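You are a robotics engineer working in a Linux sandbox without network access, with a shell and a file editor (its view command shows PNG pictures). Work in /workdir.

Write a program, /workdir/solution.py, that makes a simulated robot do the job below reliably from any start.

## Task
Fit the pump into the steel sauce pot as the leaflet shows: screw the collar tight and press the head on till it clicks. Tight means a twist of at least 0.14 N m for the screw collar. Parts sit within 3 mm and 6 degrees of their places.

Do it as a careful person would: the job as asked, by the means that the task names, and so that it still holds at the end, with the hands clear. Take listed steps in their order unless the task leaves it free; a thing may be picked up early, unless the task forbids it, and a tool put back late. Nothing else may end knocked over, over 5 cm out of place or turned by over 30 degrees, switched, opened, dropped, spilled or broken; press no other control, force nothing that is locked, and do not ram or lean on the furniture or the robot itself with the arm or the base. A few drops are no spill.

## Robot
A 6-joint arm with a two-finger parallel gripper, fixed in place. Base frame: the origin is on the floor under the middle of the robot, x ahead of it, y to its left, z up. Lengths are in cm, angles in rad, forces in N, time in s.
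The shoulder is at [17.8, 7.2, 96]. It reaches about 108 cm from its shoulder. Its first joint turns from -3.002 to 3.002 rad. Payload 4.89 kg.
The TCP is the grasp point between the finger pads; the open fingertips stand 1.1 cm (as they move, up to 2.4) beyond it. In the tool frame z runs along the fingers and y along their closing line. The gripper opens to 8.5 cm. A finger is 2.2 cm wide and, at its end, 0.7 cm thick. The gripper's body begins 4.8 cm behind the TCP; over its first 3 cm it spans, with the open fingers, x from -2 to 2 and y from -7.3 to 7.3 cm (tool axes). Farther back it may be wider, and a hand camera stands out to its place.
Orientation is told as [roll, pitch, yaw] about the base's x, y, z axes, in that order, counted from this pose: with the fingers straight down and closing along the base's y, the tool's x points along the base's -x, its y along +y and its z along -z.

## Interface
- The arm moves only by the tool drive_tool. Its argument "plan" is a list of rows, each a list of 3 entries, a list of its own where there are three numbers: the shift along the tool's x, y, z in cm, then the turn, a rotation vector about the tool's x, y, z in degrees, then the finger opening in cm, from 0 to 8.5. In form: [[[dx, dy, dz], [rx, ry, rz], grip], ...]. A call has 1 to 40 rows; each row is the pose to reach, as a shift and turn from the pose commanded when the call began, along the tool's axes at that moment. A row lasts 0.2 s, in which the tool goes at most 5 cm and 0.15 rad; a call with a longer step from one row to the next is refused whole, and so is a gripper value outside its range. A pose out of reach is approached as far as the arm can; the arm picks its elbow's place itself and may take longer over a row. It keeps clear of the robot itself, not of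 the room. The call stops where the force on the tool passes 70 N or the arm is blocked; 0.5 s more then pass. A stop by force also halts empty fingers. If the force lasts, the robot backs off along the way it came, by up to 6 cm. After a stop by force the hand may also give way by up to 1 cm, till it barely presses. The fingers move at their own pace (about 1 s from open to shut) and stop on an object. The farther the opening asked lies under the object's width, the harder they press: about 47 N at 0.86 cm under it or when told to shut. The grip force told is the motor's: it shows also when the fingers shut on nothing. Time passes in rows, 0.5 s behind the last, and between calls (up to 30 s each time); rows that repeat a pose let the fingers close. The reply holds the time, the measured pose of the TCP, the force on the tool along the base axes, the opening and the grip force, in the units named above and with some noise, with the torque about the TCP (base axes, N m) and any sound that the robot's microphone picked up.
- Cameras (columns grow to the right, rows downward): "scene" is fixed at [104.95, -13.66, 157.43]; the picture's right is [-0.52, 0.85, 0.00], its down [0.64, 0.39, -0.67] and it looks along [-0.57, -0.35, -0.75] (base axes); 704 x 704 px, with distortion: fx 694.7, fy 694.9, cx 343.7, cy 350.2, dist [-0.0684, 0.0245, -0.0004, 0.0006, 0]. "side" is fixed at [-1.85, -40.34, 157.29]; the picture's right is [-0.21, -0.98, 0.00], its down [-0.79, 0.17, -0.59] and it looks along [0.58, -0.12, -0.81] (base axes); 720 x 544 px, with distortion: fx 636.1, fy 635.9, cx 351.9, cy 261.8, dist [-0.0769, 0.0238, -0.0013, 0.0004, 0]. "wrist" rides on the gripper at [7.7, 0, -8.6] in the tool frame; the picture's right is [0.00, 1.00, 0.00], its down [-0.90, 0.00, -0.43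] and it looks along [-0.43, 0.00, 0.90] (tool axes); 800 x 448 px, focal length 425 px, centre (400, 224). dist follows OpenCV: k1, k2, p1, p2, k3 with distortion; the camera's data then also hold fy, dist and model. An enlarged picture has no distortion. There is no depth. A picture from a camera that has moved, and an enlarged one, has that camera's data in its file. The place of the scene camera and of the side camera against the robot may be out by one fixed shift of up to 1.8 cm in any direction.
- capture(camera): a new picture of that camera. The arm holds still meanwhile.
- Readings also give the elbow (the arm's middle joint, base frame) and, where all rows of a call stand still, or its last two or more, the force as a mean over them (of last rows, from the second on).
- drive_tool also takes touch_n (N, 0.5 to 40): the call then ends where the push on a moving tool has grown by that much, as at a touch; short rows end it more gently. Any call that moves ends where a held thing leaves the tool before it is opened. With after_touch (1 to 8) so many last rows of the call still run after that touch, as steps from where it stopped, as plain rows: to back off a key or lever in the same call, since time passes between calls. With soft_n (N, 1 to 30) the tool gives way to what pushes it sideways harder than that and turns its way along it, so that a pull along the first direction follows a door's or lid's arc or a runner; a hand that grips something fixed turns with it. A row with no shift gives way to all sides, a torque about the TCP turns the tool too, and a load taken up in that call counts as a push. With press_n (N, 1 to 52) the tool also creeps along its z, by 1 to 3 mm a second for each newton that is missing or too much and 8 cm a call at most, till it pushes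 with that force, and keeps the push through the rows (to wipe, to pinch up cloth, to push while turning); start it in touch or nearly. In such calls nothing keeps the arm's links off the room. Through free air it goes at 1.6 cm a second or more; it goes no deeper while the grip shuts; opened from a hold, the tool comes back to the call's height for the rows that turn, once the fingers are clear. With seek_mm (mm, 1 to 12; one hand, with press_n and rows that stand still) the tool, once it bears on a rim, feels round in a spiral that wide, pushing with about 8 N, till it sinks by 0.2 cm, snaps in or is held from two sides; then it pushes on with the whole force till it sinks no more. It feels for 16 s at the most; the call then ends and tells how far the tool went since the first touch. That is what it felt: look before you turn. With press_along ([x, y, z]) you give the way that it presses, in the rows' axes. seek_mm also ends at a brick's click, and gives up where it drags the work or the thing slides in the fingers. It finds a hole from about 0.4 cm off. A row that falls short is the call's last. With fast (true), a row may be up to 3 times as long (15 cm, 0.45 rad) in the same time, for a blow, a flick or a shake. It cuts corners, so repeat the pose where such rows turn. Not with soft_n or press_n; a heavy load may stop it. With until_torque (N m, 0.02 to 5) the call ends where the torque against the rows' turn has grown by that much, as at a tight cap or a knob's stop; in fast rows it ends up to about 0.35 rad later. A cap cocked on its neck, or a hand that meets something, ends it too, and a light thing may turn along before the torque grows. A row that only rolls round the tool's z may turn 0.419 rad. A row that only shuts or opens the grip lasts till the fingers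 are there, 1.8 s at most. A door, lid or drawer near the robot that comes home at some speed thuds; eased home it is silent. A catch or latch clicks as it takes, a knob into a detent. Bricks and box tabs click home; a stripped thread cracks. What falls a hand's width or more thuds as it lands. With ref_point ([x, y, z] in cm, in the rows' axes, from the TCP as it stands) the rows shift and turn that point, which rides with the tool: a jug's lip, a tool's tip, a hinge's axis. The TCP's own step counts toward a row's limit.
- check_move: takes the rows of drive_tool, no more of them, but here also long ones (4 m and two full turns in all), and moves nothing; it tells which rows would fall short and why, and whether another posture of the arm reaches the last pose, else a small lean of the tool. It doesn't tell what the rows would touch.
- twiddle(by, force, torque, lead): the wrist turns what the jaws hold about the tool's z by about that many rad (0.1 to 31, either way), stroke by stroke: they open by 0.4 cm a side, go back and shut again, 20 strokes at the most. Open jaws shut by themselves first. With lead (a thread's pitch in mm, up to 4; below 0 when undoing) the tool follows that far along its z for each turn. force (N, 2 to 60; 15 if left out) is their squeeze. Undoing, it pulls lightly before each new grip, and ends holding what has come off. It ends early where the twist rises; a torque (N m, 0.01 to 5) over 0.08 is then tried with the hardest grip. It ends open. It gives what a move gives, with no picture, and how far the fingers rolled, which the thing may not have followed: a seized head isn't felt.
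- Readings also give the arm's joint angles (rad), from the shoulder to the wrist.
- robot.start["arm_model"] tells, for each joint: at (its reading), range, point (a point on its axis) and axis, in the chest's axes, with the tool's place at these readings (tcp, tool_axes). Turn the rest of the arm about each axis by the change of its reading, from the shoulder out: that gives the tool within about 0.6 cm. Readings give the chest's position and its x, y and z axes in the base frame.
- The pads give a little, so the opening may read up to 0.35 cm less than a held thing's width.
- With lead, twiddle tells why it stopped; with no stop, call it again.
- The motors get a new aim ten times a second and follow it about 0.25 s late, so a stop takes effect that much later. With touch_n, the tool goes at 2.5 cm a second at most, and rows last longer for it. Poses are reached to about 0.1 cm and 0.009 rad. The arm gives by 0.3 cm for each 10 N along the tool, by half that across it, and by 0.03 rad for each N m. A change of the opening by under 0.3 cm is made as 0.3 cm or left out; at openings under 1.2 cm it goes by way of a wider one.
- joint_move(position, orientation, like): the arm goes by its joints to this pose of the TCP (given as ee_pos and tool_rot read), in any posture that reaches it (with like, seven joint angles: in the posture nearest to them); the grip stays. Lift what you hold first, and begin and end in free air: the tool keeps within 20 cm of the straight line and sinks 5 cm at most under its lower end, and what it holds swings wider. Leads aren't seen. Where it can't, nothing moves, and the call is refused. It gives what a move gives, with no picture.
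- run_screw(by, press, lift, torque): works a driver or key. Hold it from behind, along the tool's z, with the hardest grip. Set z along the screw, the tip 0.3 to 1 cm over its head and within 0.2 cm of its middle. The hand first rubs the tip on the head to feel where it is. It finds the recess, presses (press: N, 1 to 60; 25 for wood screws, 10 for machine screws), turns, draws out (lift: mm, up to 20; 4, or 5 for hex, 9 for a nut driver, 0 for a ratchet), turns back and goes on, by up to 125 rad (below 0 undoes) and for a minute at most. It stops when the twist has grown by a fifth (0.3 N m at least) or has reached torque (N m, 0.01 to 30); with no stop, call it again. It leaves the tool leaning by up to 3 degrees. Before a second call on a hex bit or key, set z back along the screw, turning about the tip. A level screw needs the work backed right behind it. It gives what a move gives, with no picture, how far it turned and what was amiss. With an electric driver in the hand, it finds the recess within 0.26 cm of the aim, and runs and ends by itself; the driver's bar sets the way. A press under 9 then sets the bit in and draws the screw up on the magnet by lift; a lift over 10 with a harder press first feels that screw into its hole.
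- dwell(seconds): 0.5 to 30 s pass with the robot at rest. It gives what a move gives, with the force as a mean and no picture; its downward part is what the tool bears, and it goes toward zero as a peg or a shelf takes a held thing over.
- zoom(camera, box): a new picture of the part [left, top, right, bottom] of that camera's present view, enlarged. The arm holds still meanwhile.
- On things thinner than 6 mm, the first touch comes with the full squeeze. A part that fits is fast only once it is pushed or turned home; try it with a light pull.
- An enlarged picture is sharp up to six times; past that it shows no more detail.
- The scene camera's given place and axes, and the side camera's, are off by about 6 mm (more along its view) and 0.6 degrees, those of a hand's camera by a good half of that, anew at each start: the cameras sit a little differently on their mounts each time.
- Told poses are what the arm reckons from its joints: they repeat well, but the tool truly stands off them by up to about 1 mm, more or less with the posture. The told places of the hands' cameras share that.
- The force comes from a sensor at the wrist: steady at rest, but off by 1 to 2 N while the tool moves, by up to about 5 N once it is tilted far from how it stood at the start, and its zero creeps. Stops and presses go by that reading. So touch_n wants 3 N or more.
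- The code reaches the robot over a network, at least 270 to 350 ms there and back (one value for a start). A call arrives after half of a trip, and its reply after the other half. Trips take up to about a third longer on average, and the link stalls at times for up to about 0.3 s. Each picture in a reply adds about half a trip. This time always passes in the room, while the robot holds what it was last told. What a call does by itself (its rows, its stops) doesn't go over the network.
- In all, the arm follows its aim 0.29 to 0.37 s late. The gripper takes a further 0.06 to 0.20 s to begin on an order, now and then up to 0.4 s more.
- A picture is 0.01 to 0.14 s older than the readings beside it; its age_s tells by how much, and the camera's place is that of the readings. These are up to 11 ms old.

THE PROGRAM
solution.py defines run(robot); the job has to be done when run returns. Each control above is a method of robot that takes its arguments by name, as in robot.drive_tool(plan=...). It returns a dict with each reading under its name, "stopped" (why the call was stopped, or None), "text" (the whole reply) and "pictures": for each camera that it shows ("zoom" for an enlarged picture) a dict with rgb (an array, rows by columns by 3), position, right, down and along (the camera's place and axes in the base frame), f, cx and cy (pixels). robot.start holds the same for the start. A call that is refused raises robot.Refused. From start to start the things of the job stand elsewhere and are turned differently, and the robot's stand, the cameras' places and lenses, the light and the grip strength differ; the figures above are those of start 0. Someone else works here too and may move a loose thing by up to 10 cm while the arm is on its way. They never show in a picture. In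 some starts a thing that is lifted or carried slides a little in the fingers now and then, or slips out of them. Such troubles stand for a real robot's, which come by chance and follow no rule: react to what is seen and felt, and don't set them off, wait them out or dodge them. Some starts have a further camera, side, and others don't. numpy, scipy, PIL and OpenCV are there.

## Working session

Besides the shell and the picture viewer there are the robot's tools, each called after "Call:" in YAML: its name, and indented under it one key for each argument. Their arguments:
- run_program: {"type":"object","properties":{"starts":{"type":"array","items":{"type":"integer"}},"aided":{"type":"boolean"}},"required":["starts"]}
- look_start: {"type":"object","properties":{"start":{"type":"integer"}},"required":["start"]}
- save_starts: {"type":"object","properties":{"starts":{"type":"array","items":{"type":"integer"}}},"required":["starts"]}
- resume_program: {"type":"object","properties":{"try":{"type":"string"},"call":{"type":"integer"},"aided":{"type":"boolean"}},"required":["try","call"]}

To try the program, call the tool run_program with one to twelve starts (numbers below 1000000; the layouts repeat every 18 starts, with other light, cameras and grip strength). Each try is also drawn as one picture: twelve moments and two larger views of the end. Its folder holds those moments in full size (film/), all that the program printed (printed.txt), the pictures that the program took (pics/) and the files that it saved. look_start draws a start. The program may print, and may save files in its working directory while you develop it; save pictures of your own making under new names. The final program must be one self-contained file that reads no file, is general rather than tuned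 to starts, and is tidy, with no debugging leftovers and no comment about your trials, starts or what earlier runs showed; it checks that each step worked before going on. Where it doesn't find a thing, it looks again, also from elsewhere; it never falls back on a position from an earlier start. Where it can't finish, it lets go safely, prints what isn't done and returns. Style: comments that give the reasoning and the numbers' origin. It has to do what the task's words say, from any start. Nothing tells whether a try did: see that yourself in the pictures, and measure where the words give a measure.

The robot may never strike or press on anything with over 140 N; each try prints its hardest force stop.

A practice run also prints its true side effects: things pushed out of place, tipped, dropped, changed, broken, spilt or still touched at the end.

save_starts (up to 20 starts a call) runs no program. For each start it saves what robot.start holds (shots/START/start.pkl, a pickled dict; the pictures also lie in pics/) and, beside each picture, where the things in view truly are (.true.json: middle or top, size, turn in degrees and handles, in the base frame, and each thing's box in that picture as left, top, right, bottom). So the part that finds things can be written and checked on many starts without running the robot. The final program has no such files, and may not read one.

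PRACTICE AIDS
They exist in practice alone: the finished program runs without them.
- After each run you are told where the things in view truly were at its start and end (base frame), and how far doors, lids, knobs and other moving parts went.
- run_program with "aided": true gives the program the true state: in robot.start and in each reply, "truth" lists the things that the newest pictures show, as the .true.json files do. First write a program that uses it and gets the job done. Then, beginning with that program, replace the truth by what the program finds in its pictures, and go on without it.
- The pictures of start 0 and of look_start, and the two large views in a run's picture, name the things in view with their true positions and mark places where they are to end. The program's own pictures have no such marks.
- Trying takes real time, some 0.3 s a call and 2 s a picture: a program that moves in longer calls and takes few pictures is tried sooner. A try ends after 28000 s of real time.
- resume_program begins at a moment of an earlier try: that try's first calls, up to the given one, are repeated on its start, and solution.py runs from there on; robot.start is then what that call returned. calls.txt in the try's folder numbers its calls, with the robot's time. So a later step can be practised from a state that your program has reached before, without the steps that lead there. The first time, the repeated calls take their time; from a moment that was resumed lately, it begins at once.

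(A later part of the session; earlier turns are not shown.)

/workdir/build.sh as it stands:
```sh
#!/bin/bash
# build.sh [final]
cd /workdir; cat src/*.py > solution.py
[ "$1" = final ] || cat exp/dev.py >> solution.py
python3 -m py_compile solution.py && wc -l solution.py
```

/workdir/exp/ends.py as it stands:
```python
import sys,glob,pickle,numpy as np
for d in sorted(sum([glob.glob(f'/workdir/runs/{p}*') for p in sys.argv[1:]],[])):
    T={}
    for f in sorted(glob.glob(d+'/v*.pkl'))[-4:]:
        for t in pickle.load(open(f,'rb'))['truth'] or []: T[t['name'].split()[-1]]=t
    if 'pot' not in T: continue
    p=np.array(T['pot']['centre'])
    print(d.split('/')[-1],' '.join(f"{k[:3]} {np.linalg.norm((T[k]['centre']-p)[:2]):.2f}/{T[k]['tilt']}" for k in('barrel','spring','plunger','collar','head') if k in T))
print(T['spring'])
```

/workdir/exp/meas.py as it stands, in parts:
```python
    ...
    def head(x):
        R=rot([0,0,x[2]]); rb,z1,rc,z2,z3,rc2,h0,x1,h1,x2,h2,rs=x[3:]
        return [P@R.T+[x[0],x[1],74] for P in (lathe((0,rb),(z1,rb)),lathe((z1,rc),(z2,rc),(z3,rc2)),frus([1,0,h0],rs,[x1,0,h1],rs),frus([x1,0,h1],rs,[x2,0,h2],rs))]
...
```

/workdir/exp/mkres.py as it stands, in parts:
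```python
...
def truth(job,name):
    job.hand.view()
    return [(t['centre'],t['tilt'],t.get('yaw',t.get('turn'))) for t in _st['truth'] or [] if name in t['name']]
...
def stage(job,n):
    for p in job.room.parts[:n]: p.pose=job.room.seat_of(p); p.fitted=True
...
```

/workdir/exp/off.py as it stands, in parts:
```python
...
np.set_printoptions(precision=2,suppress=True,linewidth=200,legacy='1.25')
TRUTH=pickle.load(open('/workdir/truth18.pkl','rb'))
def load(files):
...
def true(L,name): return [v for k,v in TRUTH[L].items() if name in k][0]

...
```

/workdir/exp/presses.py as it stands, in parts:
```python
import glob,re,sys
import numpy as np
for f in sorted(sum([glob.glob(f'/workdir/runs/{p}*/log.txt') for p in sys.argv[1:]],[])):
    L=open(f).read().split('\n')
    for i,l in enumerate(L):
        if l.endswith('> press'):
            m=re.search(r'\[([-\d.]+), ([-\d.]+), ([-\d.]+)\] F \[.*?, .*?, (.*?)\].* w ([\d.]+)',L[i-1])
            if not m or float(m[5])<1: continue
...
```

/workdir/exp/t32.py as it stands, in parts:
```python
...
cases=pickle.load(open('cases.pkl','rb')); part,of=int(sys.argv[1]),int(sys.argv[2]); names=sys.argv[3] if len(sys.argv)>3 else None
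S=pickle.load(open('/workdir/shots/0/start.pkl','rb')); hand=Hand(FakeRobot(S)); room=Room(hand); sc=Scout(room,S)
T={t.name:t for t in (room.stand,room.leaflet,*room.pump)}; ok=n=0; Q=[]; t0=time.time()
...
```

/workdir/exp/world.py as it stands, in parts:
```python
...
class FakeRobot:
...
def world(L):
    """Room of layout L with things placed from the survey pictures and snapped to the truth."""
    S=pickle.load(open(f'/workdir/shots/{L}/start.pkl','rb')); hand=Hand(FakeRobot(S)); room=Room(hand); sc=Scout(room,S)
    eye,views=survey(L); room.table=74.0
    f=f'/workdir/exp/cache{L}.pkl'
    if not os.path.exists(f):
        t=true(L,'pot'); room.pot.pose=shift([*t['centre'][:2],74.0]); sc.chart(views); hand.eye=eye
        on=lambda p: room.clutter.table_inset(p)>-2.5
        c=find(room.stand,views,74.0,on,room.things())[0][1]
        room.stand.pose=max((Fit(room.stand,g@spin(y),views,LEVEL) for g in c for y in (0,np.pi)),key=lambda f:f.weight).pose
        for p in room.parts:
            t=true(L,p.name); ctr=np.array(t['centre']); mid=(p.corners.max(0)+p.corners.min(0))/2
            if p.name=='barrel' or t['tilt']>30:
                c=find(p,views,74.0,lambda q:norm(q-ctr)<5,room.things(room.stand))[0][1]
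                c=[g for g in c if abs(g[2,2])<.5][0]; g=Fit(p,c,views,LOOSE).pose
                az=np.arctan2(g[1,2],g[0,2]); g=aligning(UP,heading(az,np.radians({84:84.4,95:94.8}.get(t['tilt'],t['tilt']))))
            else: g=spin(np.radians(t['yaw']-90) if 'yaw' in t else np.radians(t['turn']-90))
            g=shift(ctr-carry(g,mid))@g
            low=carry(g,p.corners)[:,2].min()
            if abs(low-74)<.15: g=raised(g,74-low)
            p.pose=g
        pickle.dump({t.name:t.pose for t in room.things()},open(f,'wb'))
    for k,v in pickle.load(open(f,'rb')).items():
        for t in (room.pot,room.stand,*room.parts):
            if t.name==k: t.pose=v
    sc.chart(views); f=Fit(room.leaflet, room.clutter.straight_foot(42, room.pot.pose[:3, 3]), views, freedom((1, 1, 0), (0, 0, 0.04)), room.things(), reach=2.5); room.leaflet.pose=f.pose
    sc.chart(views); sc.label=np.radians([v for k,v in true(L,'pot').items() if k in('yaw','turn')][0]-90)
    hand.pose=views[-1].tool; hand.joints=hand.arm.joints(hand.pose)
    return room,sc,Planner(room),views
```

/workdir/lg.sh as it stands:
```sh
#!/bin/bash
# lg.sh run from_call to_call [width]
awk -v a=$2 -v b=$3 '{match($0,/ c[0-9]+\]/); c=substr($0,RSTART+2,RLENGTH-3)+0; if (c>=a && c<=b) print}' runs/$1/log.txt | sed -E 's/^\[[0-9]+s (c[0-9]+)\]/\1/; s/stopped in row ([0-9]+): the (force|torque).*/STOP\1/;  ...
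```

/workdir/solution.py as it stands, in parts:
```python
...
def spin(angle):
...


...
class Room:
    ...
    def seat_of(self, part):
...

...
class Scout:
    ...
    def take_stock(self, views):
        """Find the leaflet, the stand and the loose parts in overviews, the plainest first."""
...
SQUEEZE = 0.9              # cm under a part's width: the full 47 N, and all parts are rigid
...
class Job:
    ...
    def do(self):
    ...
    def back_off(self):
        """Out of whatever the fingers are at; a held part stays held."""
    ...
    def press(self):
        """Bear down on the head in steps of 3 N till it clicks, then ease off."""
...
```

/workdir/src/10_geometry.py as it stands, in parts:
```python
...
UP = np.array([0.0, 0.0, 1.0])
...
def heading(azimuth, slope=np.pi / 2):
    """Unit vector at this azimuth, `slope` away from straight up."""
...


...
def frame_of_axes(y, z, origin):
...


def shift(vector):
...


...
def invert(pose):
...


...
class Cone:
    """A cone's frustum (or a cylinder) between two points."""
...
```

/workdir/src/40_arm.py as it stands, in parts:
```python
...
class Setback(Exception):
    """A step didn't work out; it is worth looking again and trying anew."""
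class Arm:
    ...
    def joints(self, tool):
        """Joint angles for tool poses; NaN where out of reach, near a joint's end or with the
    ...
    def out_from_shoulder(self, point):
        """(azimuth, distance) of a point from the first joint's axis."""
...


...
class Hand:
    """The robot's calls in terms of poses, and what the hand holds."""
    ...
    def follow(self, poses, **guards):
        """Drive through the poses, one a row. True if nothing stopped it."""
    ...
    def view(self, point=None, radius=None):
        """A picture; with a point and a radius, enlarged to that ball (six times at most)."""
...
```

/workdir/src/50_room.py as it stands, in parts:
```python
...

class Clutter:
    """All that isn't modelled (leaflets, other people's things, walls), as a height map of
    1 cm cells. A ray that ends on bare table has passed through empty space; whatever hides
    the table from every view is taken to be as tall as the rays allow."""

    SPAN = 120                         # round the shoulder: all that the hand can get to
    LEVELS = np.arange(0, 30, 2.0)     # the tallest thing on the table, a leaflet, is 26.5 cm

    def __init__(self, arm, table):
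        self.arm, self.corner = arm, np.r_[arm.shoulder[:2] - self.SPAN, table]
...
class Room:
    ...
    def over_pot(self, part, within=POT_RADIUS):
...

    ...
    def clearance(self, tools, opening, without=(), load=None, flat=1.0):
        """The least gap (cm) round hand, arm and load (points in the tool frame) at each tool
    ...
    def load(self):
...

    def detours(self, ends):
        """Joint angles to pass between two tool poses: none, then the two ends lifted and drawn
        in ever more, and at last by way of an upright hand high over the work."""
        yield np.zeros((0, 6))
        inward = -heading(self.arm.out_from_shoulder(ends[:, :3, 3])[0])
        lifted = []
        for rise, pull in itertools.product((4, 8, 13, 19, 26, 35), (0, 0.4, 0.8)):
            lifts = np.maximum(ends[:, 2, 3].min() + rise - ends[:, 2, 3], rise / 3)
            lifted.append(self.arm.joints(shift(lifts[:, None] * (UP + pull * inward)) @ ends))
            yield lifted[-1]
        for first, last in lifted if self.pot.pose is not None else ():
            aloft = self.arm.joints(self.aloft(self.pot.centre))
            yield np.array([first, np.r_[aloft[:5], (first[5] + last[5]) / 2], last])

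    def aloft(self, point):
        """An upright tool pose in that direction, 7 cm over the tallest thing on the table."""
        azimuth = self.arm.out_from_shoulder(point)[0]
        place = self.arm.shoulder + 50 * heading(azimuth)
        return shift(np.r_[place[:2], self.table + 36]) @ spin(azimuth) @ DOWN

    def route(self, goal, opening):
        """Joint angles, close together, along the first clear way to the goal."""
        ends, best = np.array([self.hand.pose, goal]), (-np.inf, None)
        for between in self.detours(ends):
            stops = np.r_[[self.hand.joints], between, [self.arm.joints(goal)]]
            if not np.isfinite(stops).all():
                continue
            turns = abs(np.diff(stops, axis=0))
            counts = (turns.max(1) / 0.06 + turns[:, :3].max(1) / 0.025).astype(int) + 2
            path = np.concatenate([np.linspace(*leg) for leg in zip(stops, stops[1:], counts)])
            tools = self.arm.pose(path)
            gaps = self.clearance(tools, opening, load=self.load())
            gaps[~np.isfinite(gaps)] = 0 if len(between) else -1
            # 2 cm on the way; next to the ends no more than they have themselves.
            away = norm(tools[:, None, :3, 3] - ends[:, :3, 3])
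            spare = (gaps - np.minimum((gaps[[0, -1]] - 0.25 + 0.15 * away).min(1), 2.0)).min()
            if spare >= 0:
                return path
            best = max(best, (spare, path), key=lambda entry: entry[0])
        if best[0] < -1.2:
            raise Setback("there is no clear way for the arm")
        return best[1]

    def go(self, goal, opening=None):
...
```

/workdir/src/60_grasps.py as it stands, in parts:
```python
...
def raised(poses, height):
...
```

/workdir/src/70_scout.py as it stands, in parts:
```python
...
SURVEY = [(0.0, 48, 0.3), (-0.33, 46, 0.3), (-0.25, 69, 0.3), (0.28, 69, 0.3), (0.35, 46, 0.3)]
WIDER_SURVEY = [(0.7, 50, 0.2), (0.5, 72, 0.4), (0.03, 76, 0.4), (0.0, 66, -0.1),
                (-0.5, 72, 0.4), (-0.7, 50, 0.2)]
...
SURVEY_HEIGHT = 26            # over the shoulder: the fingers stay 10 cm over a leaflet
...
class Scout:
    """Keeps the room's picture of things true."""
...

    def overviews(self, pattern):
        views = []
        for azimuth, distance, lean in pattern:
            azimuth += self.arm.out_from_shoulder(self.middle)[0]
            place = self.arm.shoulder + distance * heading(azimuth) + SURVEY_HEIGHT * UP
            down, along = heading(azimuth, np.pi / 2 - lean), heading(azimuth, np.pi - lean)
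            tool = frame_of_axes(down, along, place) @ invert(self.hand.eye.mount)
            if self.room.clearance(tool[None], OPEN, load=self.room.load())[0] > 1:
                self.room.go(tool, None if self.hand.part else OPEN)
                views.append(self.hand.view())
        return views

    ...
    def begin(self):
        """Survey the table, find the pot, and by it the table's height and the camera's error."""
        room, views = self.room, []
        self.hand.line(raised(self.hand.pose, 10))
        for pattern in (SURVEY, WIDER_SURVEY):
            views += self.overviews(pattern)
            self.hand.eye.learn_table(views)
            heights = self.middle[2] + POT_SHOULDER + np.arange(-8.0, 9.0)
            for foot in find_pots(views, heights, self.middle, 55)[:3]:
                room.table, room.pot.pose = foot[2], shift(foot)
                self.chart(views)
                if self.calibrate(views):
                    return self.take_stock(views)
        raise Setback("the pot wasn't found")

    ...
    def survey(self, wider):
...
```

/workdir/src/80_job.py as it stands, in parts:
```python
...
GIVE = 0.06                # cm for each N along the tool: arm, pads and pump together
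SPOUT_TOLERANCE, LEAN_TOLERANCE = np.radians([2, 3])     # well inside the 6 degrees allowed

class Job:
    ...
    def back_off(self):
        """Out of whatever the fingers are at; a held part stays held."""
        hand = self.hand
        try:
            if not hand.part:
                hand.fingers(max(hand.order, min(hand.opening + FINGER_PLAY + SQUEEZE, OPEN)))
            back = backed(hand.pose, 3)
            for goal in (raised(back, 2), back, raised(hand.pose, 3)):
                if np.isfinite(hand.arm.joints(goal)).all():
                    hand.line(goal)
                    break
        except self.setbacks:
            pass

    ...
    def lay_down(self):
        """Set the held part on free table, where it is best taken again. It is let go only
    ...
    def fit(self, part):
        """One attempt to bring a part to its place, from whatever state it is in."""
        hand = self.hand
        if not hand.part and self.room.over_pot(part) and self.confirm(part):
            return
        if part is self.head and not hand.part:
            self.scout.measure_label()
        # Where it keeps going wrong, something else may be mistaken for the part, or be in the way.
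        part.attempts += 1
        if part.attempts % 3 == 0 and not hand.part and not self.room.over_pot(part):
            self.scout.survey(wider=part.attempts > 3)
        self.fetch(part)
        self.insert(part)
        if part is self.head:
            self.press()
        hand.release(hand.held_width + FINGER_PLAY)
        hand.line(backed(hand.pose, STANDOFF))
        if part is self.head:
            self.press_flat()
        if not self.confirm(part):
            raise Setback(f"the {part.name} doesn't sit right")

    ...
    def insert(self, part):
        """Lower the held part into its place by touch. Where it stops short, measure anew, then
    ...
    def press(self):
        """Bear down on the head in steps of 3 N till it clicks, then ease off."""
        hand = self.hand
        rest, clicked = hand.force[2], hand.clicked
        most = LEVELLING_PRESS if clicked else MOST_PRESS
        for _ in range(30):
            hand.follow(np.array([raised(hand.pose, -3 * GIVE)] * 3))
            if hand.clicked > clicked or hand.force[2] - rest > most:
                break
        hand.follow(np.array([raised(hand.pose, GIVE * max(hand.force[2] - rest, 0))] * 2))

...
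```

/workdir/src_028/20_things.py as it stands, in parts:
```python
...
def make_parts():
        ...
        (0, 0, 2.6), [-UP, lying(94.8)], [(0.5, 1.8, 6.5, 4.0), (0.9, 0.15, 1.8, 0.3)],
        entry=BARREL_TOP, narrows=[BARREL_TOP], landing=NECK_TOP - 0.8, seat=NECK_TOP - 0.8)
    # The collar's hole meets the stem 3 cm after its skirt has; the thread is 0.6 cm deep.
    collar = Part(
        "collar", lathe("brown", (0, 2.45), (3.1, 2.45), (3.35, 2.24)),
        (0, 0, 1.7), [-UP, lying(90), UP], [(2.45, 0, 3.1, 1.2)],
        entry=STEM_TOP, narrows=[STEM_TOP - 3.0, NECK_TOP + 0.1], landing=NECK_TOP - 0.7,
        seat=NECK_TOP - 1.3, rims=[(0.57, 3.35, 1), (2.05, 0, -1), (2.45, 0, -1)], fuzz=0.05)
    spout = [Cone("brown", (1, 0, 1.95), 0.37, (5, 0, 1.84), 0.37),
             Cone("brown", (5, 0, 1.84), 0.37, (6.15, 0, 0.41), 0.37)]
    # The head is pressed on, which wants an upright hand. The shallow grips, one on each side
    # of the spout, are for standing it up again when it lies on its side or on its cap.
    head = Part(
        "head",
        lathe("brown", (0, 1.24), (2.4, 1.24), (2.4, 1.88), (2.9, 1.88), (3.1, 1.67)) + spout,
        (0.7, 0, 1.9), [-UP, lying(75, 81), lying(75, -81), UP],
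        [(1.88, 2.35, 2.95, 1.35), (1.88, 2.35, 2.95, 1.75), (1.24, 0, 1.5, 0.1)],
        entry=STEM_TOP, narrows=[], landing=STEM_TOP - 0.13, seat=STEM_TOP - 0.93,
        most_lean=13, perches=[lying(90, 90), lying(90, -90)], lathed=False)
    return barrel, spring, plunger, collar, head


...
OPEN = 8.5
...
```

```bash
cd /workdir && cp -r src src_029 && python3 - <<'E'
import sys; sys.path.insert(0,'/workdir/exp'); from ed import *
sub('20','''    spout = [Cone("brown", (1, 0, 1.95), 0.37, (5, 0, 1.84), 0.37),
             Cone("brown", (5, 0, 1.84), 0.37, (6.15, 0, 0.41), 0.37)]''','''    spout = [Cone("brown", (1, 0, 1.85), 0.36, (4.92, 0, 1.84), 0.36),
             Cone("brown", (4.92, 0, 1.84), 0.36, (6.17, 0, 0.47), 0.36)]''')
sub('20','(0, 1.24), (2.4, 1.24), (2.4, 1.88), (2.9, 1.88), (3.1, 1.67)) + spout','(0, 1.26), (2.62, 1.26), (2.62, 1.87), (2.96, 1.87), (3.1, 1.67)) + spout')
sub('80','''        rest, clicked = hand.force[2], hand.clicked
''','''        top, rest, clicked = hand.pose[2, 3], hand.force[2], hand.clicked
''')
sub('80','''            if hand.clicked > clicked or hand.force[2] - rest > most:
                break
        hand.follow(np.array([raised(hand.pose, GIVE * max(hand.force[2] - rest, 0))] * 2))''','''            push = hand.force[2] - rest
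            if hand.clicked > clicked or push > most:
                break
            # A straight head is 3.5 mm down the stem by 15 N; a cocked one would only tip further.
            if hand.part and push > 17 and top - hand.pose[2, 3] < 0.15:
                raise Setback("the head stands cocked on the stem")
        hand.follow(np.array([raised(hand.pose, GIVE * max(push, 0))] * 2))''')
sub('80','np.radians([2, 3])     # well','np.radians([2, 2.5])     # well')
sub('80','''        # Where it keeps going wrong, something else may be mistaken for the part, or be in the way.
        part.attempts += 1
        if part.attempts % 3 == 0 and not hand.part and not self.room.over_pot(part):
            self.scout.survey(wider=part.attempts > 3)
''','''        # Where it keeps going wrong, the grip may be bad, or something else may be mistaken for
        # the part or be in the way: begin afresh.
        part.attempts += 1
        if part.attempts % 3 == 0:
            if hand.part:
                self.lay_down()
            if not self.room.over_pot(part):
                self.scout.survey(wider=part.attempts > 3)
''')
sub('50','''        """Joint angles to pass between two tool poses: none, then the two ends lifted and drawn
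        in ever more, and at last by way of an upright hand high over the work."""''','''        """Joint angles to pass between two tool poses: none, then the two ends lifted and drawn
        in ever more, then by way of an upright hand high over the work. At last the first joint
        turns on its own, which takes the elbow round the robot's mast."""''')
sub('50','''            yield np.array([first, np.r_[aloft[:5], (first[5] + last[5]) / 2], last])
''','''            yield np.array([first, np.r_[aloft[:5], (first[5] + last[5]) / 2], last])
        first, last = self.arm.joints(ends)
        for base in (last[0], first[0], 0.8 * min(first[0], last[0], key=abs)):
            yield np.array([np.r_[base, first[1:]], np.r_[base, last[1:]]])
''')
sub('50','''        """Joint angles, close together, along the first clear way to the goal."""''','''        """Joint angles, close together, along the first clear way to the goal; None if there
        is none."""''')
sub('50','''        if best[0] < -1.2:
            raise Setback("there is no clear way for the arm")
        return best[1]
''','''        return best[1] if best[0] > -1.2 else None
''')
sub('50','''        if not hand.part:
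            hand.order = opening
        hand.sweep(path)
''','''        if path is None:
            raise Setback("there is no clear way for the arm")
        if not hand.part:
            hand.order = opening
        hand.sweep(path)

    def rise(self, height):
        """Straight up to that height; drawn in as well where the arm is too stretched for it."""
        pose = self.hand.pose
        inward = -heading(self.arm.out_from_shoulder(pose[:3, 3])[0])
        for pull in (0, 0.4, 0.8) if pose[2, 3] < height else ():
            goal = shift((height - pose[2, 3]) * (UP + pull * inward)) @ pose
            if np.isfinite(self.arm.joints(goal)).all():
                self.hand.line(goal)
                break
''')
sub('70','''            if self.room.clearance(tool[None], OPEN, load=self.room.load())[0] > 1:
                self.room.go(tool, None if self.hand.part else OPEN)
                views.append(self.hand.view())''','''            if room.clearance(tool[None], OPEN)[0] > 1 and room.route(tool, OPEN) is not None:
                room.go(tool, OPEN)
                views.append(self.hand.view())''')
sub('70','''    def overviews(self, pattern):
        views = []
''','''    def overviews(self, pattern):
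        """Pictures, with an empty hand, from those places of the pattern that it can get to."""
        room, views = self.room, []
''')
sub('70','''        self.hand.line(raised(self.hand.pose, 10))
''','''        room.rise(self.middle[2] + ALOFT)
''')
sub('50','''        """An upright tool pose in that direction, 7 cm over the tallest thing on the table."""''','''        """An upright tool pose in that direction, over all that stands on the table."""''')
sub('50','self.table + 36]','self.table + ALOFT]')
sub('50','''class Clutter:
''','''ALOFT = 36     # the tool's height over the table with the fingers 7 cm over the tallest thing


class Clutter:
''')
E
grep -n "overviews(\|\.survey(" src/*.py; cat > exp/t43.py <<'E'
from world import *
rng=np.random.default_rng(0)
for f in sorted(glob.glob('/workdir/shots/*/start.pkl'),key=lambda s:int(s.split('/')[3])):
    S=pickle.load(open(f,'rb')); hand=Hand(FakeRobot(S)); room=Room(hand); sc=Scout(room,S); least=[]
    def line(goal,**k): hand.pose=goal; hand.joints=hand.arm.joints(goal)
    def sweep(path): least.append((room.clearance(hand.arm.pose(path),OPEN).min(),hand.arm.pose(path)[:,2,3].min())); line(hand.arm.pose(path[-1]))
    hand.line,hand.sweep,hand.view=line,sweep,lambda:0
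    q=hand.joints.copy(); room.rise(sc.middle[2]+ALOFT)
    got=''.join('x' if sc.overviews([p]) else '-' for p in SURVEY+WIDER_SURVEY)
    m=np.min(least,0)
    if '-' in got[:5] or m[0]<1 or m[1]<108 or q[2]<1.3: print(f.split('/')[3],q[:3].round(2),np.round(sc.arm.out_from_shoulder(sc.middle),2),got,m.round(1))
E
./build.sh final; cd exp; python t43.py
```

```text
src/70_scout.py:33:    def overviews(self, pattern):
src/70_scout.py:81:            views += self.overviews(pattern)
src/70_scout.py:157:        views = self.overviews(SURVEY + WIDER_SURVEY * wider)
src/70_scout.py:281:                self.survey(wider=effort > 1)
src/80_job.py:184:                self.scout.survey(wider=part.attempts > 3)
2412 solution.py
3 [-1.82 -0.12  1.87] [-0.97 72.78] xxxxxxx--x- [  0.5 110. ]
6 [-2.   -0.04  1.78] [-1.05 73.35] xxxxxxx--x- [ -4.3 110. ]
16 [ 0.48 -0.24  2.12] [ 1.02 70.21] xxxxxxx--xx [ -2.5 110. ]
23 [ 0.76 -0.18  1.97] [ 0.89 66.52] xxxxxxx--xx [  0.2 110. ]
24 [-1.9   0.09  1.62] [-1.04 75.38] xxxxxxx--x- [ -1.8 110. ]
34 [ 0.47 -0.2   2.03] [ 1.05 51.92] xxxxxxx--xx [ -0.6 110. ]
3609 [-1.96  0.74  0.95] [-1.34 67.04] x-xxxxx--x- [ -0.2 110. ]
20002 [-1.8  -0.04  1.77] [-0.84 75.98] xxxxxxx--xx [  0.5 110. ]
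20012 [-2.   -0.01  1.79] [-1.1  70.37] xxxxxxx--x- [ -4. 110.]
```

```bash
cd /workdir/exp && grep -n -A2 "^WIDER_SURVEY" ../src_0*/70_scout.py | cut -c1-150; grep -n "^SURVEY_HEIGHT" ../src_0*/70_scout.py | cut -c1-70; cat > t44.py <<'E'
from world import *
S=pickle.load(open('/workdir/shots/0/start.pkl','rb')); hand=Hand(FakeRobot(S)); arm=hand.arm
for lean in (-.2,-.1,0,.1,.2,.3,.4,.5,.6):
    out=[]
    for d in range(40,90):
        place = arm.shoulder + d * heading(0) + SURVEY_HEIGHT * UP
        tool = frame_of_axes(heading(0, np.pi / 2 - lean), heading(0, np.pi - lean), place) @ invert(hand.eye.mount)
        q=arm.joints(tool)
        if np.isfinite(q).all(): out=[d,q[2].round(2),tool[2,3].round(1)]
    print(lean,out)
T=pickle.load(open('/workdir/truth18.pkl','rb')); print(type(T), list(T[0])[:12] if isinstance(T[0],dict) else T[0][0])
import json
for f in sorted(glob.glob('/workdir/shots/2*/start.pkl')):
    S=pickle.load(open(f,'rb')); hand=Hand(FakeRobot(S)); sc=Scout(Room(hand),S); a0=sc.arm.out_from_shoulder(sc.middle)[0]; D={}
    for j in glob.glob(f.replace('start.pkl','pics/*.true.json')):
        J=json.load(open(j)); J=J if isinstance(J,list) else J.get('things',J)
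        for t in J: D[t['name']]=t['centre']
    if len(f.split('/')[3])==5: print(f.split('/')[3],' '.join(f"{k.split()[-1][:3]} {sc.arm.out_from_shoulder(np.array(v))[0]-a0:+.2f}/{sc.arm.out_from_shoulder(np.array(v))[1]:.0f}" for k,v in D.items() if 'pump' in k or 'screw collar' in k or 'sauce' in k))
E
python t44.py
```

```text
../src_018/70_scout.py:9:WIDER_SURVEY = [(0.7, 50, 0.2), (0.5, 72, 0.4), (0.03, 76, 0.4), (0.0, 66, -0.1),
../src_018/70_scout.py-10-                (-0.5, 72, 0.4), (-0.7, 50, 0.2)]
../src_018/70_scout.py-11-SURVEY_HEIGHT = 26            # over the shoulder: the fingers stay 10 cm over a leaflet
--
../src_019/70_scout.py:9:WIDER_SURVEY = [(0.7, 50, 0.2), (0.5, 72, 0.4), (0.03, 76, 0.4), (0.0, 66, -0.1),
../src_019/70_scout.py-10-                (-0.5, 72, 0.4), (-0.7, 50, 0.2)]
../src_019/70_scout.py-11-SURVEY_HEIGHT = 26            # over the shoulder: the fingers stay 10 cm over a leaflet
--
../src_024b/70_scout.py:9:WIDER_SURVEY = [(0.7, 50, 0.2), (0.5, 72, 0.4), (0.03, 76, 0.4), (0.0, 66, -0.1),
../src_024b/70_scout.py-10-                (-0.5, 72, 0.4), (-0.7, 50, 0.2)]
../src_024b/70_scout.py-11-SURVEY_HEIGHT = 26            # over the shoulder: the fingers stay 10 cm over a leaflet
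--
../src_028/70_scout.py:9:WIDER_SURVEY = [(0.7, 50, 0.2), (0.5, 72, 0.4), (0.03, 76, 0.4), (0.0, 66, -0.1),
../src_028/70_scout.py-10-                (-0.5, 72, 0.4), (-0.7, 50, 0.2)]
../src_028/70_scout.py-11-SURVEY_HEIGHT = 26            # over the shoulder: the fingers stay 10 cm over a leaflet
--
../src_029/70_scout.py:9:WIDER_SURVEY = [(0.7, 50, 0.2), (0.5, 72, 0.4), (0.03, 76, 0.4), (0.0, 66, -0.1),
../src_029/70_scout.py-10-                (-0.5, 72, 0.4), (-0.7, 50, 0.2)]
../src_029/70_scout.py-11-# Round the pot: azimuth from the robot's side, slope, distance, and the picture's side.
../src_018/70_scout.py:11:SURVEY_HEIGHT = 26            # over the sho
../src_019/70_scout.py:11:SURVEY_HEIGHT = 26            # over the sho
../src_024b/70_scout.py:11:SURVEY_HEIGHT = 26            # over the sh
../src_028/70_scout.py:11:SURVEY_HEIGHT = 26            # over the sho
../src_029/70_scout.py:14:SURVEY_HEIGHT = 26            # over the sho
-0.2 [64, 0.29, 110.5]
-0.1 [65, 0.3, 110.7]
0 [66, 0.32, 110.9]
0.1 [68, 0.2, 111.3]
0.2 [69, 0.27, 111.8]
0.3 [70, 0.35, 112.4]
0.4 [72, 0.29, 113.1]
0.5 [74, 0.25, 113.9]
0.6 [75, 0.35, 114.7]
<class 'dict'> ['steel sauce pot', 'pump barrel', 'pump spring', 'pump plunger', 'screw collar', 'pump head']
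20000 pot +0.04/60 bar +0.24/86 spr -0.01/70 plu +0.35/94 col +0.03/79 hea -0.11/77
20001 pot +0.03/74 bar +0.02/86 spr +0.17/96 plu +0.38/80 col +0.18/64 hea -0.21/70
20002 pot -0.05/62 bar +0.28/88 spr +0.40/62 plu +0.20/52 col -0.12/46 hea -0.49/53
20003 pot +0.14/65 bar +0.33/78 spr +0.10/81 plu +0.17/94 col -0.06/72 hea -0.09/51
20004 pot +0.08/73 bar +0.53/69 spr +0.25/77 plu +0.53/89 col +0.30/67 hea +0.15/50
20005 pot +0.07/54 bar +0.15/64 spr -0.14/70 plu -0.24/55 col -0.16/42 hea -0.33/48 sta +0.09/76
20006 pot +0.07/63 bar +0.53/68 spr +0.28/78 plu +0.37/71 col +0.40/56 hea -0.19/51
20007 pot -0.49/57 bar -0.24/52 spr +0.02/68 plu -0.10/72 col -0.55/77 hea -0.32/73 sta -0.10/62
20008 pot +0.10/70 bar +0.30/93 spr +0.07/87 plu -0.23/65 col -0.17/76 hea -0.06/86
20009 pot -0.04/64 bar +0.26/89 spr +0.10/73 plu -0.33/61 col -0.22/49 hea +0.19/60 sta +0.07/80
20010 pot +0.60/50 bar +0.52/69 spr +0.46/59 plu +0.44/79 col +0.32/60 hea +0.31/44
20011 pot +0.23/79 bar +0.18/65 spr +0.55/71 plu +0.14/73 col +0.00/56 hea +0.38/63
20012 pot +0.08/67 bar +0.43/86 spr +0.28/82 plu +0.30/65 col +0.06/84 hea -0.07/56
20013 pot -0.11/50 bar -0.28/72 spr +0.01/71 plu -0.30/74 col -0.37/57 hea -0.58/52 sta -0.06/80
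20014 pot +0.07/63 bar +0.35/91 spr +0.08/80 plu +0.26/89 col +0.14/44 hea -0.15/68
20015 pot -0.14/69 bar +0.07/69 spr +0.03/84 plu +0.19/65 col +0.28/83 hea -0.12/45
20016 pot +0.16/65 bar +0.32/101 spr +0.22/77 plu -0.01/87 col -0.03/52 hea -0.22/62
20017 pot +0.09/62 bar +0.25/91 spr +0.00/74 plu -0.05/77 col -0.24/63 hea -0.18/55
```

```bash
cd /workdir && python3 - <<'E'
import sys; sys.path.insert(0,'/workdir/exp'); from ed import *
sub('70','(0.03, 76, 0.4), (0.0, 66, -0.1),','(0.03, 73, 0.5), (0.0, 64, -0.1),')
E
./build.sh; df -h /workdir | tail -1; du -sh runs
```

```text
2493 solution.py
/dev/vda        252G  8.3G   73G  11% /
6.5G	runs
```

Call:
run_program:
  starts: [3609,20007,20010,20016,20001,20008,20000,20012]
  aided: true

```text
start 3609: the program ran to its end; ended at 671 s after 272 calls; force stops 0; side effects: none; picture: runs/039_start3609/film.png
truly, at the start (base frame, cm): steel sauce pot middle [25.3, -53.3, 80.3], turned 33.0 degrees; pump barrel middle [35.3, -43.1, 75.3], turned 120.0 degrees; pump spring middle [57.7, -44.5, 74.8], turned 117.0 degrees; pump plunger middle [54.2, -52.9, 74.8], turned 23.0 degrees; screw collar middle [27.7, -73.5, 75.7], turned 85.0 degrees; pump head middle [42.3, -63.7, 75.5], turned 10.0 degrees; fountain crown middle [-1.2, -109.8, 75.3], turned 45.0 degrees; fountain basin middle [-19.3, -110.2, 75.5], turned -135.0 degrees
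truly, at the end (base frame, cm): steel sauce pot middle [25.3, -53.3, 80.3], turned 33.0 degrees; pump barrel middle [25.4, -53.3, 82.6], turned 126.0 degrees; pump spring middle [25.5, -53.4, 84.0], turned 16.0 degrees; pump plunger middle [25.4, -53.3, 89.1], turned -15.0 degrees; screw collar middle [25.3, -53.3, 87.0], turned 122.0 degrees; pump head middle [26.7, -55.2, 92.9], turned 34.0 degrees; pump parts stand middle [47.8, -45.6, 76.2], turned -153.0 degrees
c216 head isn't where it was; end 671s pics 62 cpu 67

start 20007: the program ran to its end; ended at 738 s after 300 calls; force stops 0; side effects: none; picture: runs/039_start20007/film.png
truly, at the start (base frame, cm): steel sauce pot middle [25.3, -53.3, 80.3], turned 33.0 degrees; pump barrel middle [35.3, -43.1, 75.3], turned 120.0 degrees; pump spring middle [57.7, -44.5, 74.8], turned 117.0 degrees; pump plunger middle [54.2, -52.9, 74.8], turned 23.0 degrees; screw collar middle [27.7, -73.5, 75.7], turned 85.0 degrees; pump head middle [42.3, -63.7, 75.5], turned 10.0 degrees; pump parts stand middle [47.8, -45.6, 76.2], turned -153.0 degrees
truly, at the end (base frame, cm): steel sauce pot middle [25.4, -53.2, 80.3], turned 33.0 degrees; pump barrel middle [25.4, -53.2, 82.6], turned 118.0 degrees; pump spring middle [25.5, -53.2, 84.0], turned 15.0 degrees; pump plunger middle [25.4, -53.2, 89.1], turned 54.0 degrees; screw collar middle [25.4, -53.2, 87.0], turned 100.0 degrees; pump head middle [26.6, -55.1, 92.9], turned 33.0 degrees; pump parts stand middle [47.8, -45.6, 76.2], turned -153.0 degrees
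end 738s pics 64 cpu 71

start 20010: the program ran to its end; ended at 654 s after 273 calls; force stops 0; side effects: none; picture: runs/039_start20010/film.png
truly, at the start (base frame, cm): steel sauce pot middle [31.5, 43.3, 80.3], turned 88.0 degrees; pump barrel middle [45.5, 56.4, 75.3], turned -60.0 degrees; pump spring middle [43.0, 46.5, 75.8], turned 100.0 degrees; pump plunger middle [55.8, 60.7, 77.3], turned -13.0 degrees; screw collar middle [49.6, 41.7, 75.7], turned 56.0 degrees; pump head middle [38.0, 29.6, 75.5], turned -147.0 degrees; fountain crown middle [46.8, -3.5, 75.3], turned 90.0 degrees; large tier middle [53.3, -18.0, 75.5], turned -90.0 degrees
truly, at the end (base frame, cm): steel sauce pot middle [31.5, 43.3, 80.3], turned 88.0 degrees; pump barrel middle [31.5, 43.2, 82.6], turned -125.0 degrees; pump spring middle [31.6, 43.1, 84.0], turned 151.0 degrees; pump plunger middle [31.5, 43.2, 89.1], turned -10.0 degrees; screw collar middle [31.5, 43.3, 87.0], turned 74.0 degrees; pump head middle [33.8, 43.2, 92.9], turned 88.0 degrees
end 654s pics 58 cpu 65

start 20016: the program ran to its end; ended at 629 s after 258 calls; force stops 0; side effects: none; picture: runs/039_start20016/film.png
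truly, at the start (base frame, cm): steel sauce pot middle [50.3, -47.6, 80.3], turned -138.0 degrees; pump barrel middle [85.7, -62.6, 75.3], turned -173.0 degrees; pump spring middle [62.0, -53.2, 75.8], turned 160.0 degrees; pump plunger middle [53.2, -73.3, 77.3], turned -63.0 degrees; screw collar middle [33.1, -43.9, 75.7], turned -5.0 degrees; pump head middle [28.1, -57.9, 75.5], turned 172.0 degrees
truly, at the end (base frame, cm): steel sauce pot middle [50.3, -47.6, 80.3], turned -138.0 degrees; pump barrel middle [50.2, -47.5, 82.6], turned -94.0 degrees; pump spring middle [50.2, -47.4, 84.0], turned -170.0 degrees; pump plunger middle [50.3, -47.5, 89.1], turned -15.0 degrees; screw collar middle [50.3, -47.6, 87.0], turned -14.0 degrees; pump head middle [48.7, -45.8, 92.9], turned -138.0 degrees
end 629s pics 56 cpu 61

start 20001: the program ran to its end; ended at 756 s after 304 calls; force stops 0; side effects: none; picture: runs/039_start20001/film.png
truly, at the start (base frame, cm): steel sauce pot middle [58.7, -51.3, 80.3], turned -115.0 degrees; pump barrel middle [67.2, -61.0, 75.3], turned 115.0 degrees; pump spring middle [83.0, -57.0, 75.8], turned 38.0 degrees; pump plunger middle [78.9, -32.9, 77.3], turned -67.0 degrees; screw collar middle [57.6, -37.4, 75.7], turned 30.0 degrees; pump head middle [42.7, -59.5, 75.5], turned -53.0 degrees
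truly, at the end (base frame, cm): steel sauce pot middle [58.8, -51.3, 80.3], turned -114.0 degrees; pump barrel middle [58.8, -51.2, 82.6], turned 120.0 degrees; pump spring middle [58.7, -51.1, 84.0], turned 66.0 degrees; pump plunger middle [58.8, -51.2, 89.1], turned 127.0 degrees; screw collar middle [58.8, -51.3, 87.0], turned 3.0 degrees; pump head middle [56.7, -50.3, 92.9], turned -114.0 degrees
c84 plunger slipped out of fingers; c107 plunger slipped out of fingers; end 756s pics 72 cpu 97

start 20008: the program ran to its end; ended at 628 s after 262 calls; force stops 0; side effects: none; picture: runs/039_start20008/film.png
truly, at the start (base frame, cm): steel sauce pot middle [62.6, -42.0, 80.3], turned -42.0 degrees; pump barrel middle [90.4, -39.8, 76.2], turned 117.0 degrees; pump spring middle [74.7, -53.9, 75.8], turned -22.0 degrees; pump plunger middle [42.8, -53.9, 77.3], turned 169.0 degrees; screw collar middle [52.7, -60.3, 75.7], turned -99.0 degrees; pump head middle [66.0, -61.5, 75.5], turned 87.0 degrees
truly, at the end (base frame, cm): steel sauce pot middle [62.6, -42.0, 80.3], turned -43.0 degrees; pump barrel middle [62.7, -42.0, 82.6], turned 24.0 degrees; pump spring middle [62.8, -42.0, 84.0], turned -21.0 degrees; pump plunger middle [62.7, -42.0, 89.1], turned 169.0 degrees; screw collar middle [62.6, -42.0, 87.0], turned -95.0 degrees; pump head middle [61.1, -43.7, 92.9], turned -42.0 degrees
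end 628s pics 56 cpu 62

start 20000: the program ran to its end; ended at 615 s after 264 calls; force stops 0; side effects: none; picture: runs/039_start20000/film.png
truly, at the start (base frame, cm): steel sauce pot middle [47.6, -43.7, 80.3], turned -177.0 degrees; pump barrel middle [76.3, -49.6, 75.3], turned 26.0 degrees; pump spring middle [51.7, -53.3, 75.8], turned -164.0 degrees; pump plunger middle [88.2, -45.1, 77.3], turned -153.0 degrees; screw collar middle [59.6, -58.6, 75.7], turned 163.0 degrees; pump head middle [50.0, -63.1, 75.5], turned 103.0 degrees; fountain crown middle [-3.5, -56.8, 75.3], turned 0.0 degrees
truly, at the end (base frame, cm): steel sauce pot middle [47.6, -43.7, 80.3], turned -177.0 degrees; pump barrel middle [47.5, -43.7, 82.6], turned -5.0 degrees; pump spring middle [47.6, -43.6, 84.0], turned -170.0 degrees; pump plunger middle [47.5, -43.7, 89.1], turned 109.0 degrees; screw collar middle [47.6, -43.7, 87.0], turned -163.0 degrees; pump head middle [47.5, -41.4, 92.9], turned -178.0 degrees
end 615s pics 56 cpu 76

start 20012: the program ran to its end; ended at 635 s after 277 calls; force stops 0; side effects: none; picture: runs/039_start20012/film.png
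truly, at the start (base frame, cm): steel sauce pot middle [40.8, -57.7, 80.3], turned 169.0 degrees; pump barrel middle [72.8, -53.7, 75.6], turned 34.0 degrees; pump spring middle [61.8, -60.4, 75.8], turned 56.0 degrees; pump plunger middle [50.9, -46.5, 77.3], turned 3.0 degrees; screw collar middle [48.3, -72.3, 75.7], turned -103.0 degrees; pump head middle [27.3, -51.5, 75.5], turned 9.0 degrees; fountain crown middle [-13.5, -61.8, 75.3], turned 0.0 degrees; fountain basin middle [-26.5, -49.3, 75.5], turned 180.0 degrees; large tier middle [-28.0, -68.3, 75.5], turned -180.0 degrees
truly, at the end (base frame, cm): steel sauce pot middle [40.8, -57.7, 80.3], turned 169.0 degrees; pump barrel middle [40.8, -57.7, 82.6], turned -44.0 degrees; pump spring middle [40.8, -57.7, 84.0], turned 85.0 degrees; pump plunger middle [40.8, -57.7, 89.1], turned -1.0 degrees; screw collar middle [40.8, -57.7, 87.0], turned -129.0 degrees; pump head middle [41.2, -55.4, 92.9], turned 169.0 degrees
c219 head isn't where it was; end 635s pics 60 cpu 65
```

```bash
cd /workdir && ./lg.sh 039_start3609 210 224 | grep -E "take|fit head|!!" | cut -c1-150 | sed -n '1p;4,7p;$p'; ./lg.sh 039_start20012 216 226 | grep -E "take|!!" | cut -c1-100; python3 exp/presses.py 039 | cut -c1-100; cd exp; python ends.py 039 2>/dev/null | cut -c1-100
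```

```text
c214 fit head v[51, 52] q0.92 w250 <[41.89 -61.45 73.96] tilt1.1 yaw-80> moved [-0.17 0.06 -0.05] E [-0.02 -0.02 -0.01] tilt 0 
c214 fit head v[51, 52] q0.42 w-45 <[41.64 -61.35 77.57] tilt177.2 yaw-77> moved [0.14 -0.16 0.45] E [-0.2 0.16 0.45] tilt 0 
c214 fit head v[51, 52] q0.43 w-39 <[42.1 -61.6 77.97] tilt170.0 yaw-80> moved [0.23 -0.11 0.36] E [-0.02 0.02 0.67] tilt 0 
c214 fit head v[51, 52] q0.45 w-28 <[42.37 -61.64 77.95] tilt164.2 yaw-80> moved [0.04 -0.06 0.02] E [0.05 -0.04 0.66] tilt 0 
c214 fit head v[51, 52] q0.42 w-45 <[40.18 -61.85 75.24] tilt64.5 yaw-79> moved [0.03 -0.03 0.4] E [-0.3 -0.16 0.22] tilt 0 
c224 > take head <[39.28 -68.55 74.] tilt0.0 yaw-83> <[0. 0. 3.63] tilt180.0 yaw50> 3.76 1.30
c217 > take head <[26.99 -49.28 74.02] tilt0.0 yaw-81> <[0. 0. 3.63] tilt180.0 yaw-40> 3.76 1.30
c219 !! Setback("the head isn't where it was")
39:20000 95.92 6:9 11:22 14:37 20:45 26:52 29:55 24:95 
39:20001 96.01 6:7 11:20 14:37 20:46 24:51 30:59 26:102 
39:20007 95.86 6:8 12:21 15:35 22:43 28:51 32:58 26:101 
39:20008 95.64 7:10 10:30 14:37 20:48 17:84 
39:20010 95.93 7:10 11:21 17:38 23:47 26:52 21:93 
39:20012 95.91 5:10 8:32 13:40 19:48 21:52 18:91 
39:20016 95.97 6:5 11:19 14:32 20:40 26:49 29:54 26:91 
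39:3609 95.96 7:12 11:34 17:39 22:49 26:54 22:93 
039_start20000 bar 0.10/0 spr 0.10/0 plu 0.10/0 col 0.00/0 hea 2.30/1
039_start20001 bar 0.10/0 spr 0.22/0 plu 0.10/0 col 0.00/0 hea 2.33/1
039_start20007 bar 0.00/0 spr 0.10/0 plu 0.00/0 col 0.00/0 hea 2.25/1
039_start20008 bar 0.10/0 spr 0.20/0 plu 0.10/0 col 0.00/0 hea 2.27/0
039_start20010 bar 0.10/0 spr 0.22/0 plu 0.10/0 col 0.00/0 hea 2.30/1
039_start20012 bar 0.00/0 spr 0.00/0 plu 0.00/0 col 0.00/0 hea 2.33/0
039_start20016 bar 0.14/0 spr 0.22/0 plu 0.10/0 col 0.00/0 hea 2.41/0
039_start3609 bar 0.10/0 spr 0.22/0 plu 0.10/0 col 0.00/0 hea 2.36/0
{'name': 'pump spring', 'centre': [25.5, -53.4, 84.0], 'size': [1.6, 1.5, 3.6], 'yaw': 16.0, 'tilt':
```

```bash
cd /workdir && cat > exp/b1.py <<'E'
def go(job):
    stage(job,4); h=job.hand; head=job.head; room=job.room
    job.scout.label=np.radians(92); h.order=3.76-SQUEEZE
    h.part=head; h.held_width=3.75; h.hold=invert(h.pose)@raised(room.seat_of(head),0.95)@spin(job.scout.label); head.pose=h.pose@h.hold
    try: job.press(); print('pressed')
    except Setback as e: print(e); job.back_off()
    print(truth(job,'head'),h.opening)
    room.rise(108); vs=[]
    for azimuth, distance, lean in SURVEY:
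        azimuth += h.arm.out_from_shoulder(job.scout.middle)[0]
        place = h.arm.shoulder + distance * heading(azimuth) + SURVEY_HEIGHT * UP
        room.go(frame_of_axes(heading(azimuth, np.pi / 2 - lean), heading(azimuth, np.pi - lean), place) @ invert(h.eye.mount)); vs.append(h.view())
    job.scout.take_stock(vs)
    job.steps=job.steps[-2:]; job.do(); print(truth(job,'head'))
E
python3 exp/mkres.py 031_start3602 exp/b1.py && python3 -m py_compile solution.py
```

```text
2493 solution.py
```

Call:
resume_program:
  try: "029_start3602"
  call: 261
  aided: true

```text
start 3602: the program ran to its end; ended at 799 s after 63 calls; force stops 0; side effects: none; picture: runs/040_start3602/film.png
truly, at the start (base frame, cm): steel sauce pot middle [47.6, -43.7, 80.3], turned -177.0 degrees; pump barrel middle [76.3, -49.6, 75.3], turned 26.0 degrees; pump spring middle [51.7, -53.3, 75.8], turned -164.0 degrees; pump plunger middle [88.2, -45.1, 77.3], turned -153.0 degrees; screw collar middle [59.6, -58.6, 75.7], turned 163.0 degrees; pump head middle [50.0, -63.1, 75.5], turned 103.0 degrees
truly, at the end (base frame, cm): steel sauce pot middle [47.6, -43.7, 80.3], turned -178.0 degrees; pump plunger middle [47.6, -43.7, 89.1], turned 128.0 degrees; screw collar middle [47.6, -43.7, 87.0], turned 135.0 degrees; pump head middle [47.5, -41.4, 92.9], turned -179.0 degrees
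c8 head stands cocked on stem; the head stands cocked on the stem
[([47.4, -41.5, 97.8], 5, -178.0)] 3.67
[([47.5, -41.4, 92.9], 0, -179.0)]
```

```bash
cd /workdir && python3 - <<'E'
import json,glob,numpy as np
np.set_printoptions(precision=0,suppress=True)
D={}
for j in glob.glob('shots/*/pics/*.true.json'):
    L=int(j.split('/')[1])%18; J=json.load(open(j)); J=J if isinstance(J,list) else J.get('things',J)
    for t in J: D.setdefault(L,{})[t['name']]=t
import pickle
for d in glob.glob('runs/02[35]*'):
    L=int(d.split('start')[1])%18
    for f in sorted(glob.glob(d+'/v00[1-5].pkl')):
        for t in pickle.load(open(f,'rb'))['truth'] or []: D[L].setdefault(t['name'],t)
for L in range(18):
    s=D[L].get('pump parts stand')
    if not s: print(L,'no stand'); continue
    a=np.radians(s['yaw']); R=np.array([[np.cos(a),np.sin(a)],[-np.sin(a),np.cos(a)]])
    print(L,*[f"{n.split()[-1][:3]} {R@(np.array(D[L][n]['centre'])-s['centre'])[:2]}" for n in('pump barrel','pump spring','pump plunger','screw collar','pump head','steel sauce pot')])
E
```

```text
0 bar [-10.  -4.] spr [15. -3.] plu [15. 19.] col [45.  1.] hea [44. 15.] pot [28. -3.]
1 bar [-10.   2.] spr [10. 19.] plu [ 8. 24.] col [26. 30.] hea [32. 23.] pot [20. 11.]
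2 bar [  1. -10.] spr [24. -1.] plu [-10. -18.] col [15.  2.] hea [23.  9.] pot [30. -9.]
3 bar [ 9. 14.] spr [-7. 10.] plu [ -3. -14.] col [18. -9.] hea [33. 13.] pot [17.  5.]
4 bar [-16.  16.] spr [-2. -7.] plu [14. -5.] col [30. -1.] hea [46.  9.] pot [19. 11.]
5 bar [ -1. -17.] spr [11. -4.] plu [-0.  4.] col [27. -8.] hea [ 35. -27.] pot [ 18. -20.]
6 no stand
7 bar [  6. -11.] spr [16.  7.] plu [29. -2.] col [ 33. -15.] hea [37. -6.] pot [ 17. -14.]
8 no stand
9 bar [10. -8.] spr [-9.  4.] plu [-2.  9.] col [31. 16.] hea [13. 14.] pot [24. -3.]
10 bar [-8. -4.] spr [10.  7.] plu [41.  2.] col [33. 10.] hea [20. 13.] pot [20. -7.]
11 bar [-10. -16.] spr [ 7. -3.] plu [26. 20.] col [34.  9.] hea [ 19. -10.] pot [18.  5.]
12 bar [20.  4.] spr [30.  1.] plu [15. 14.] col [34.  8.] hea [46. -4.] pot [ 33. -10.]
13 bar [21.  6.] spr [  3. -13.] plu [17. 13.] col [35.  7.] hea [16. -6.] pot [ 8. 11.]
14 bar [-7.  5.] spr [ 2. 15.] plu [16.  4.] col [12. 29.] hea [38. 14.] pot [23. 17.]
15 bar [14. 12.] spr [ 6. -8.] plu [13. 14.] col [30.  8.] hea [41. 13.] pot [29. -7.]
16 bar [-11.  -7.] spr [-2. 17.] plu [-10.   2.] col [33. 13.] hea [12. 32.] pot [15. 17.]
17 bar [21. -2.] spr [9. 8.] plu [ 21. -10.] col [  2. -11.] hea [47. -7.] pot [29. 10.]
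```

```bash
cd /workdir && ./build.sh
```

```text
2493 solution.py
```

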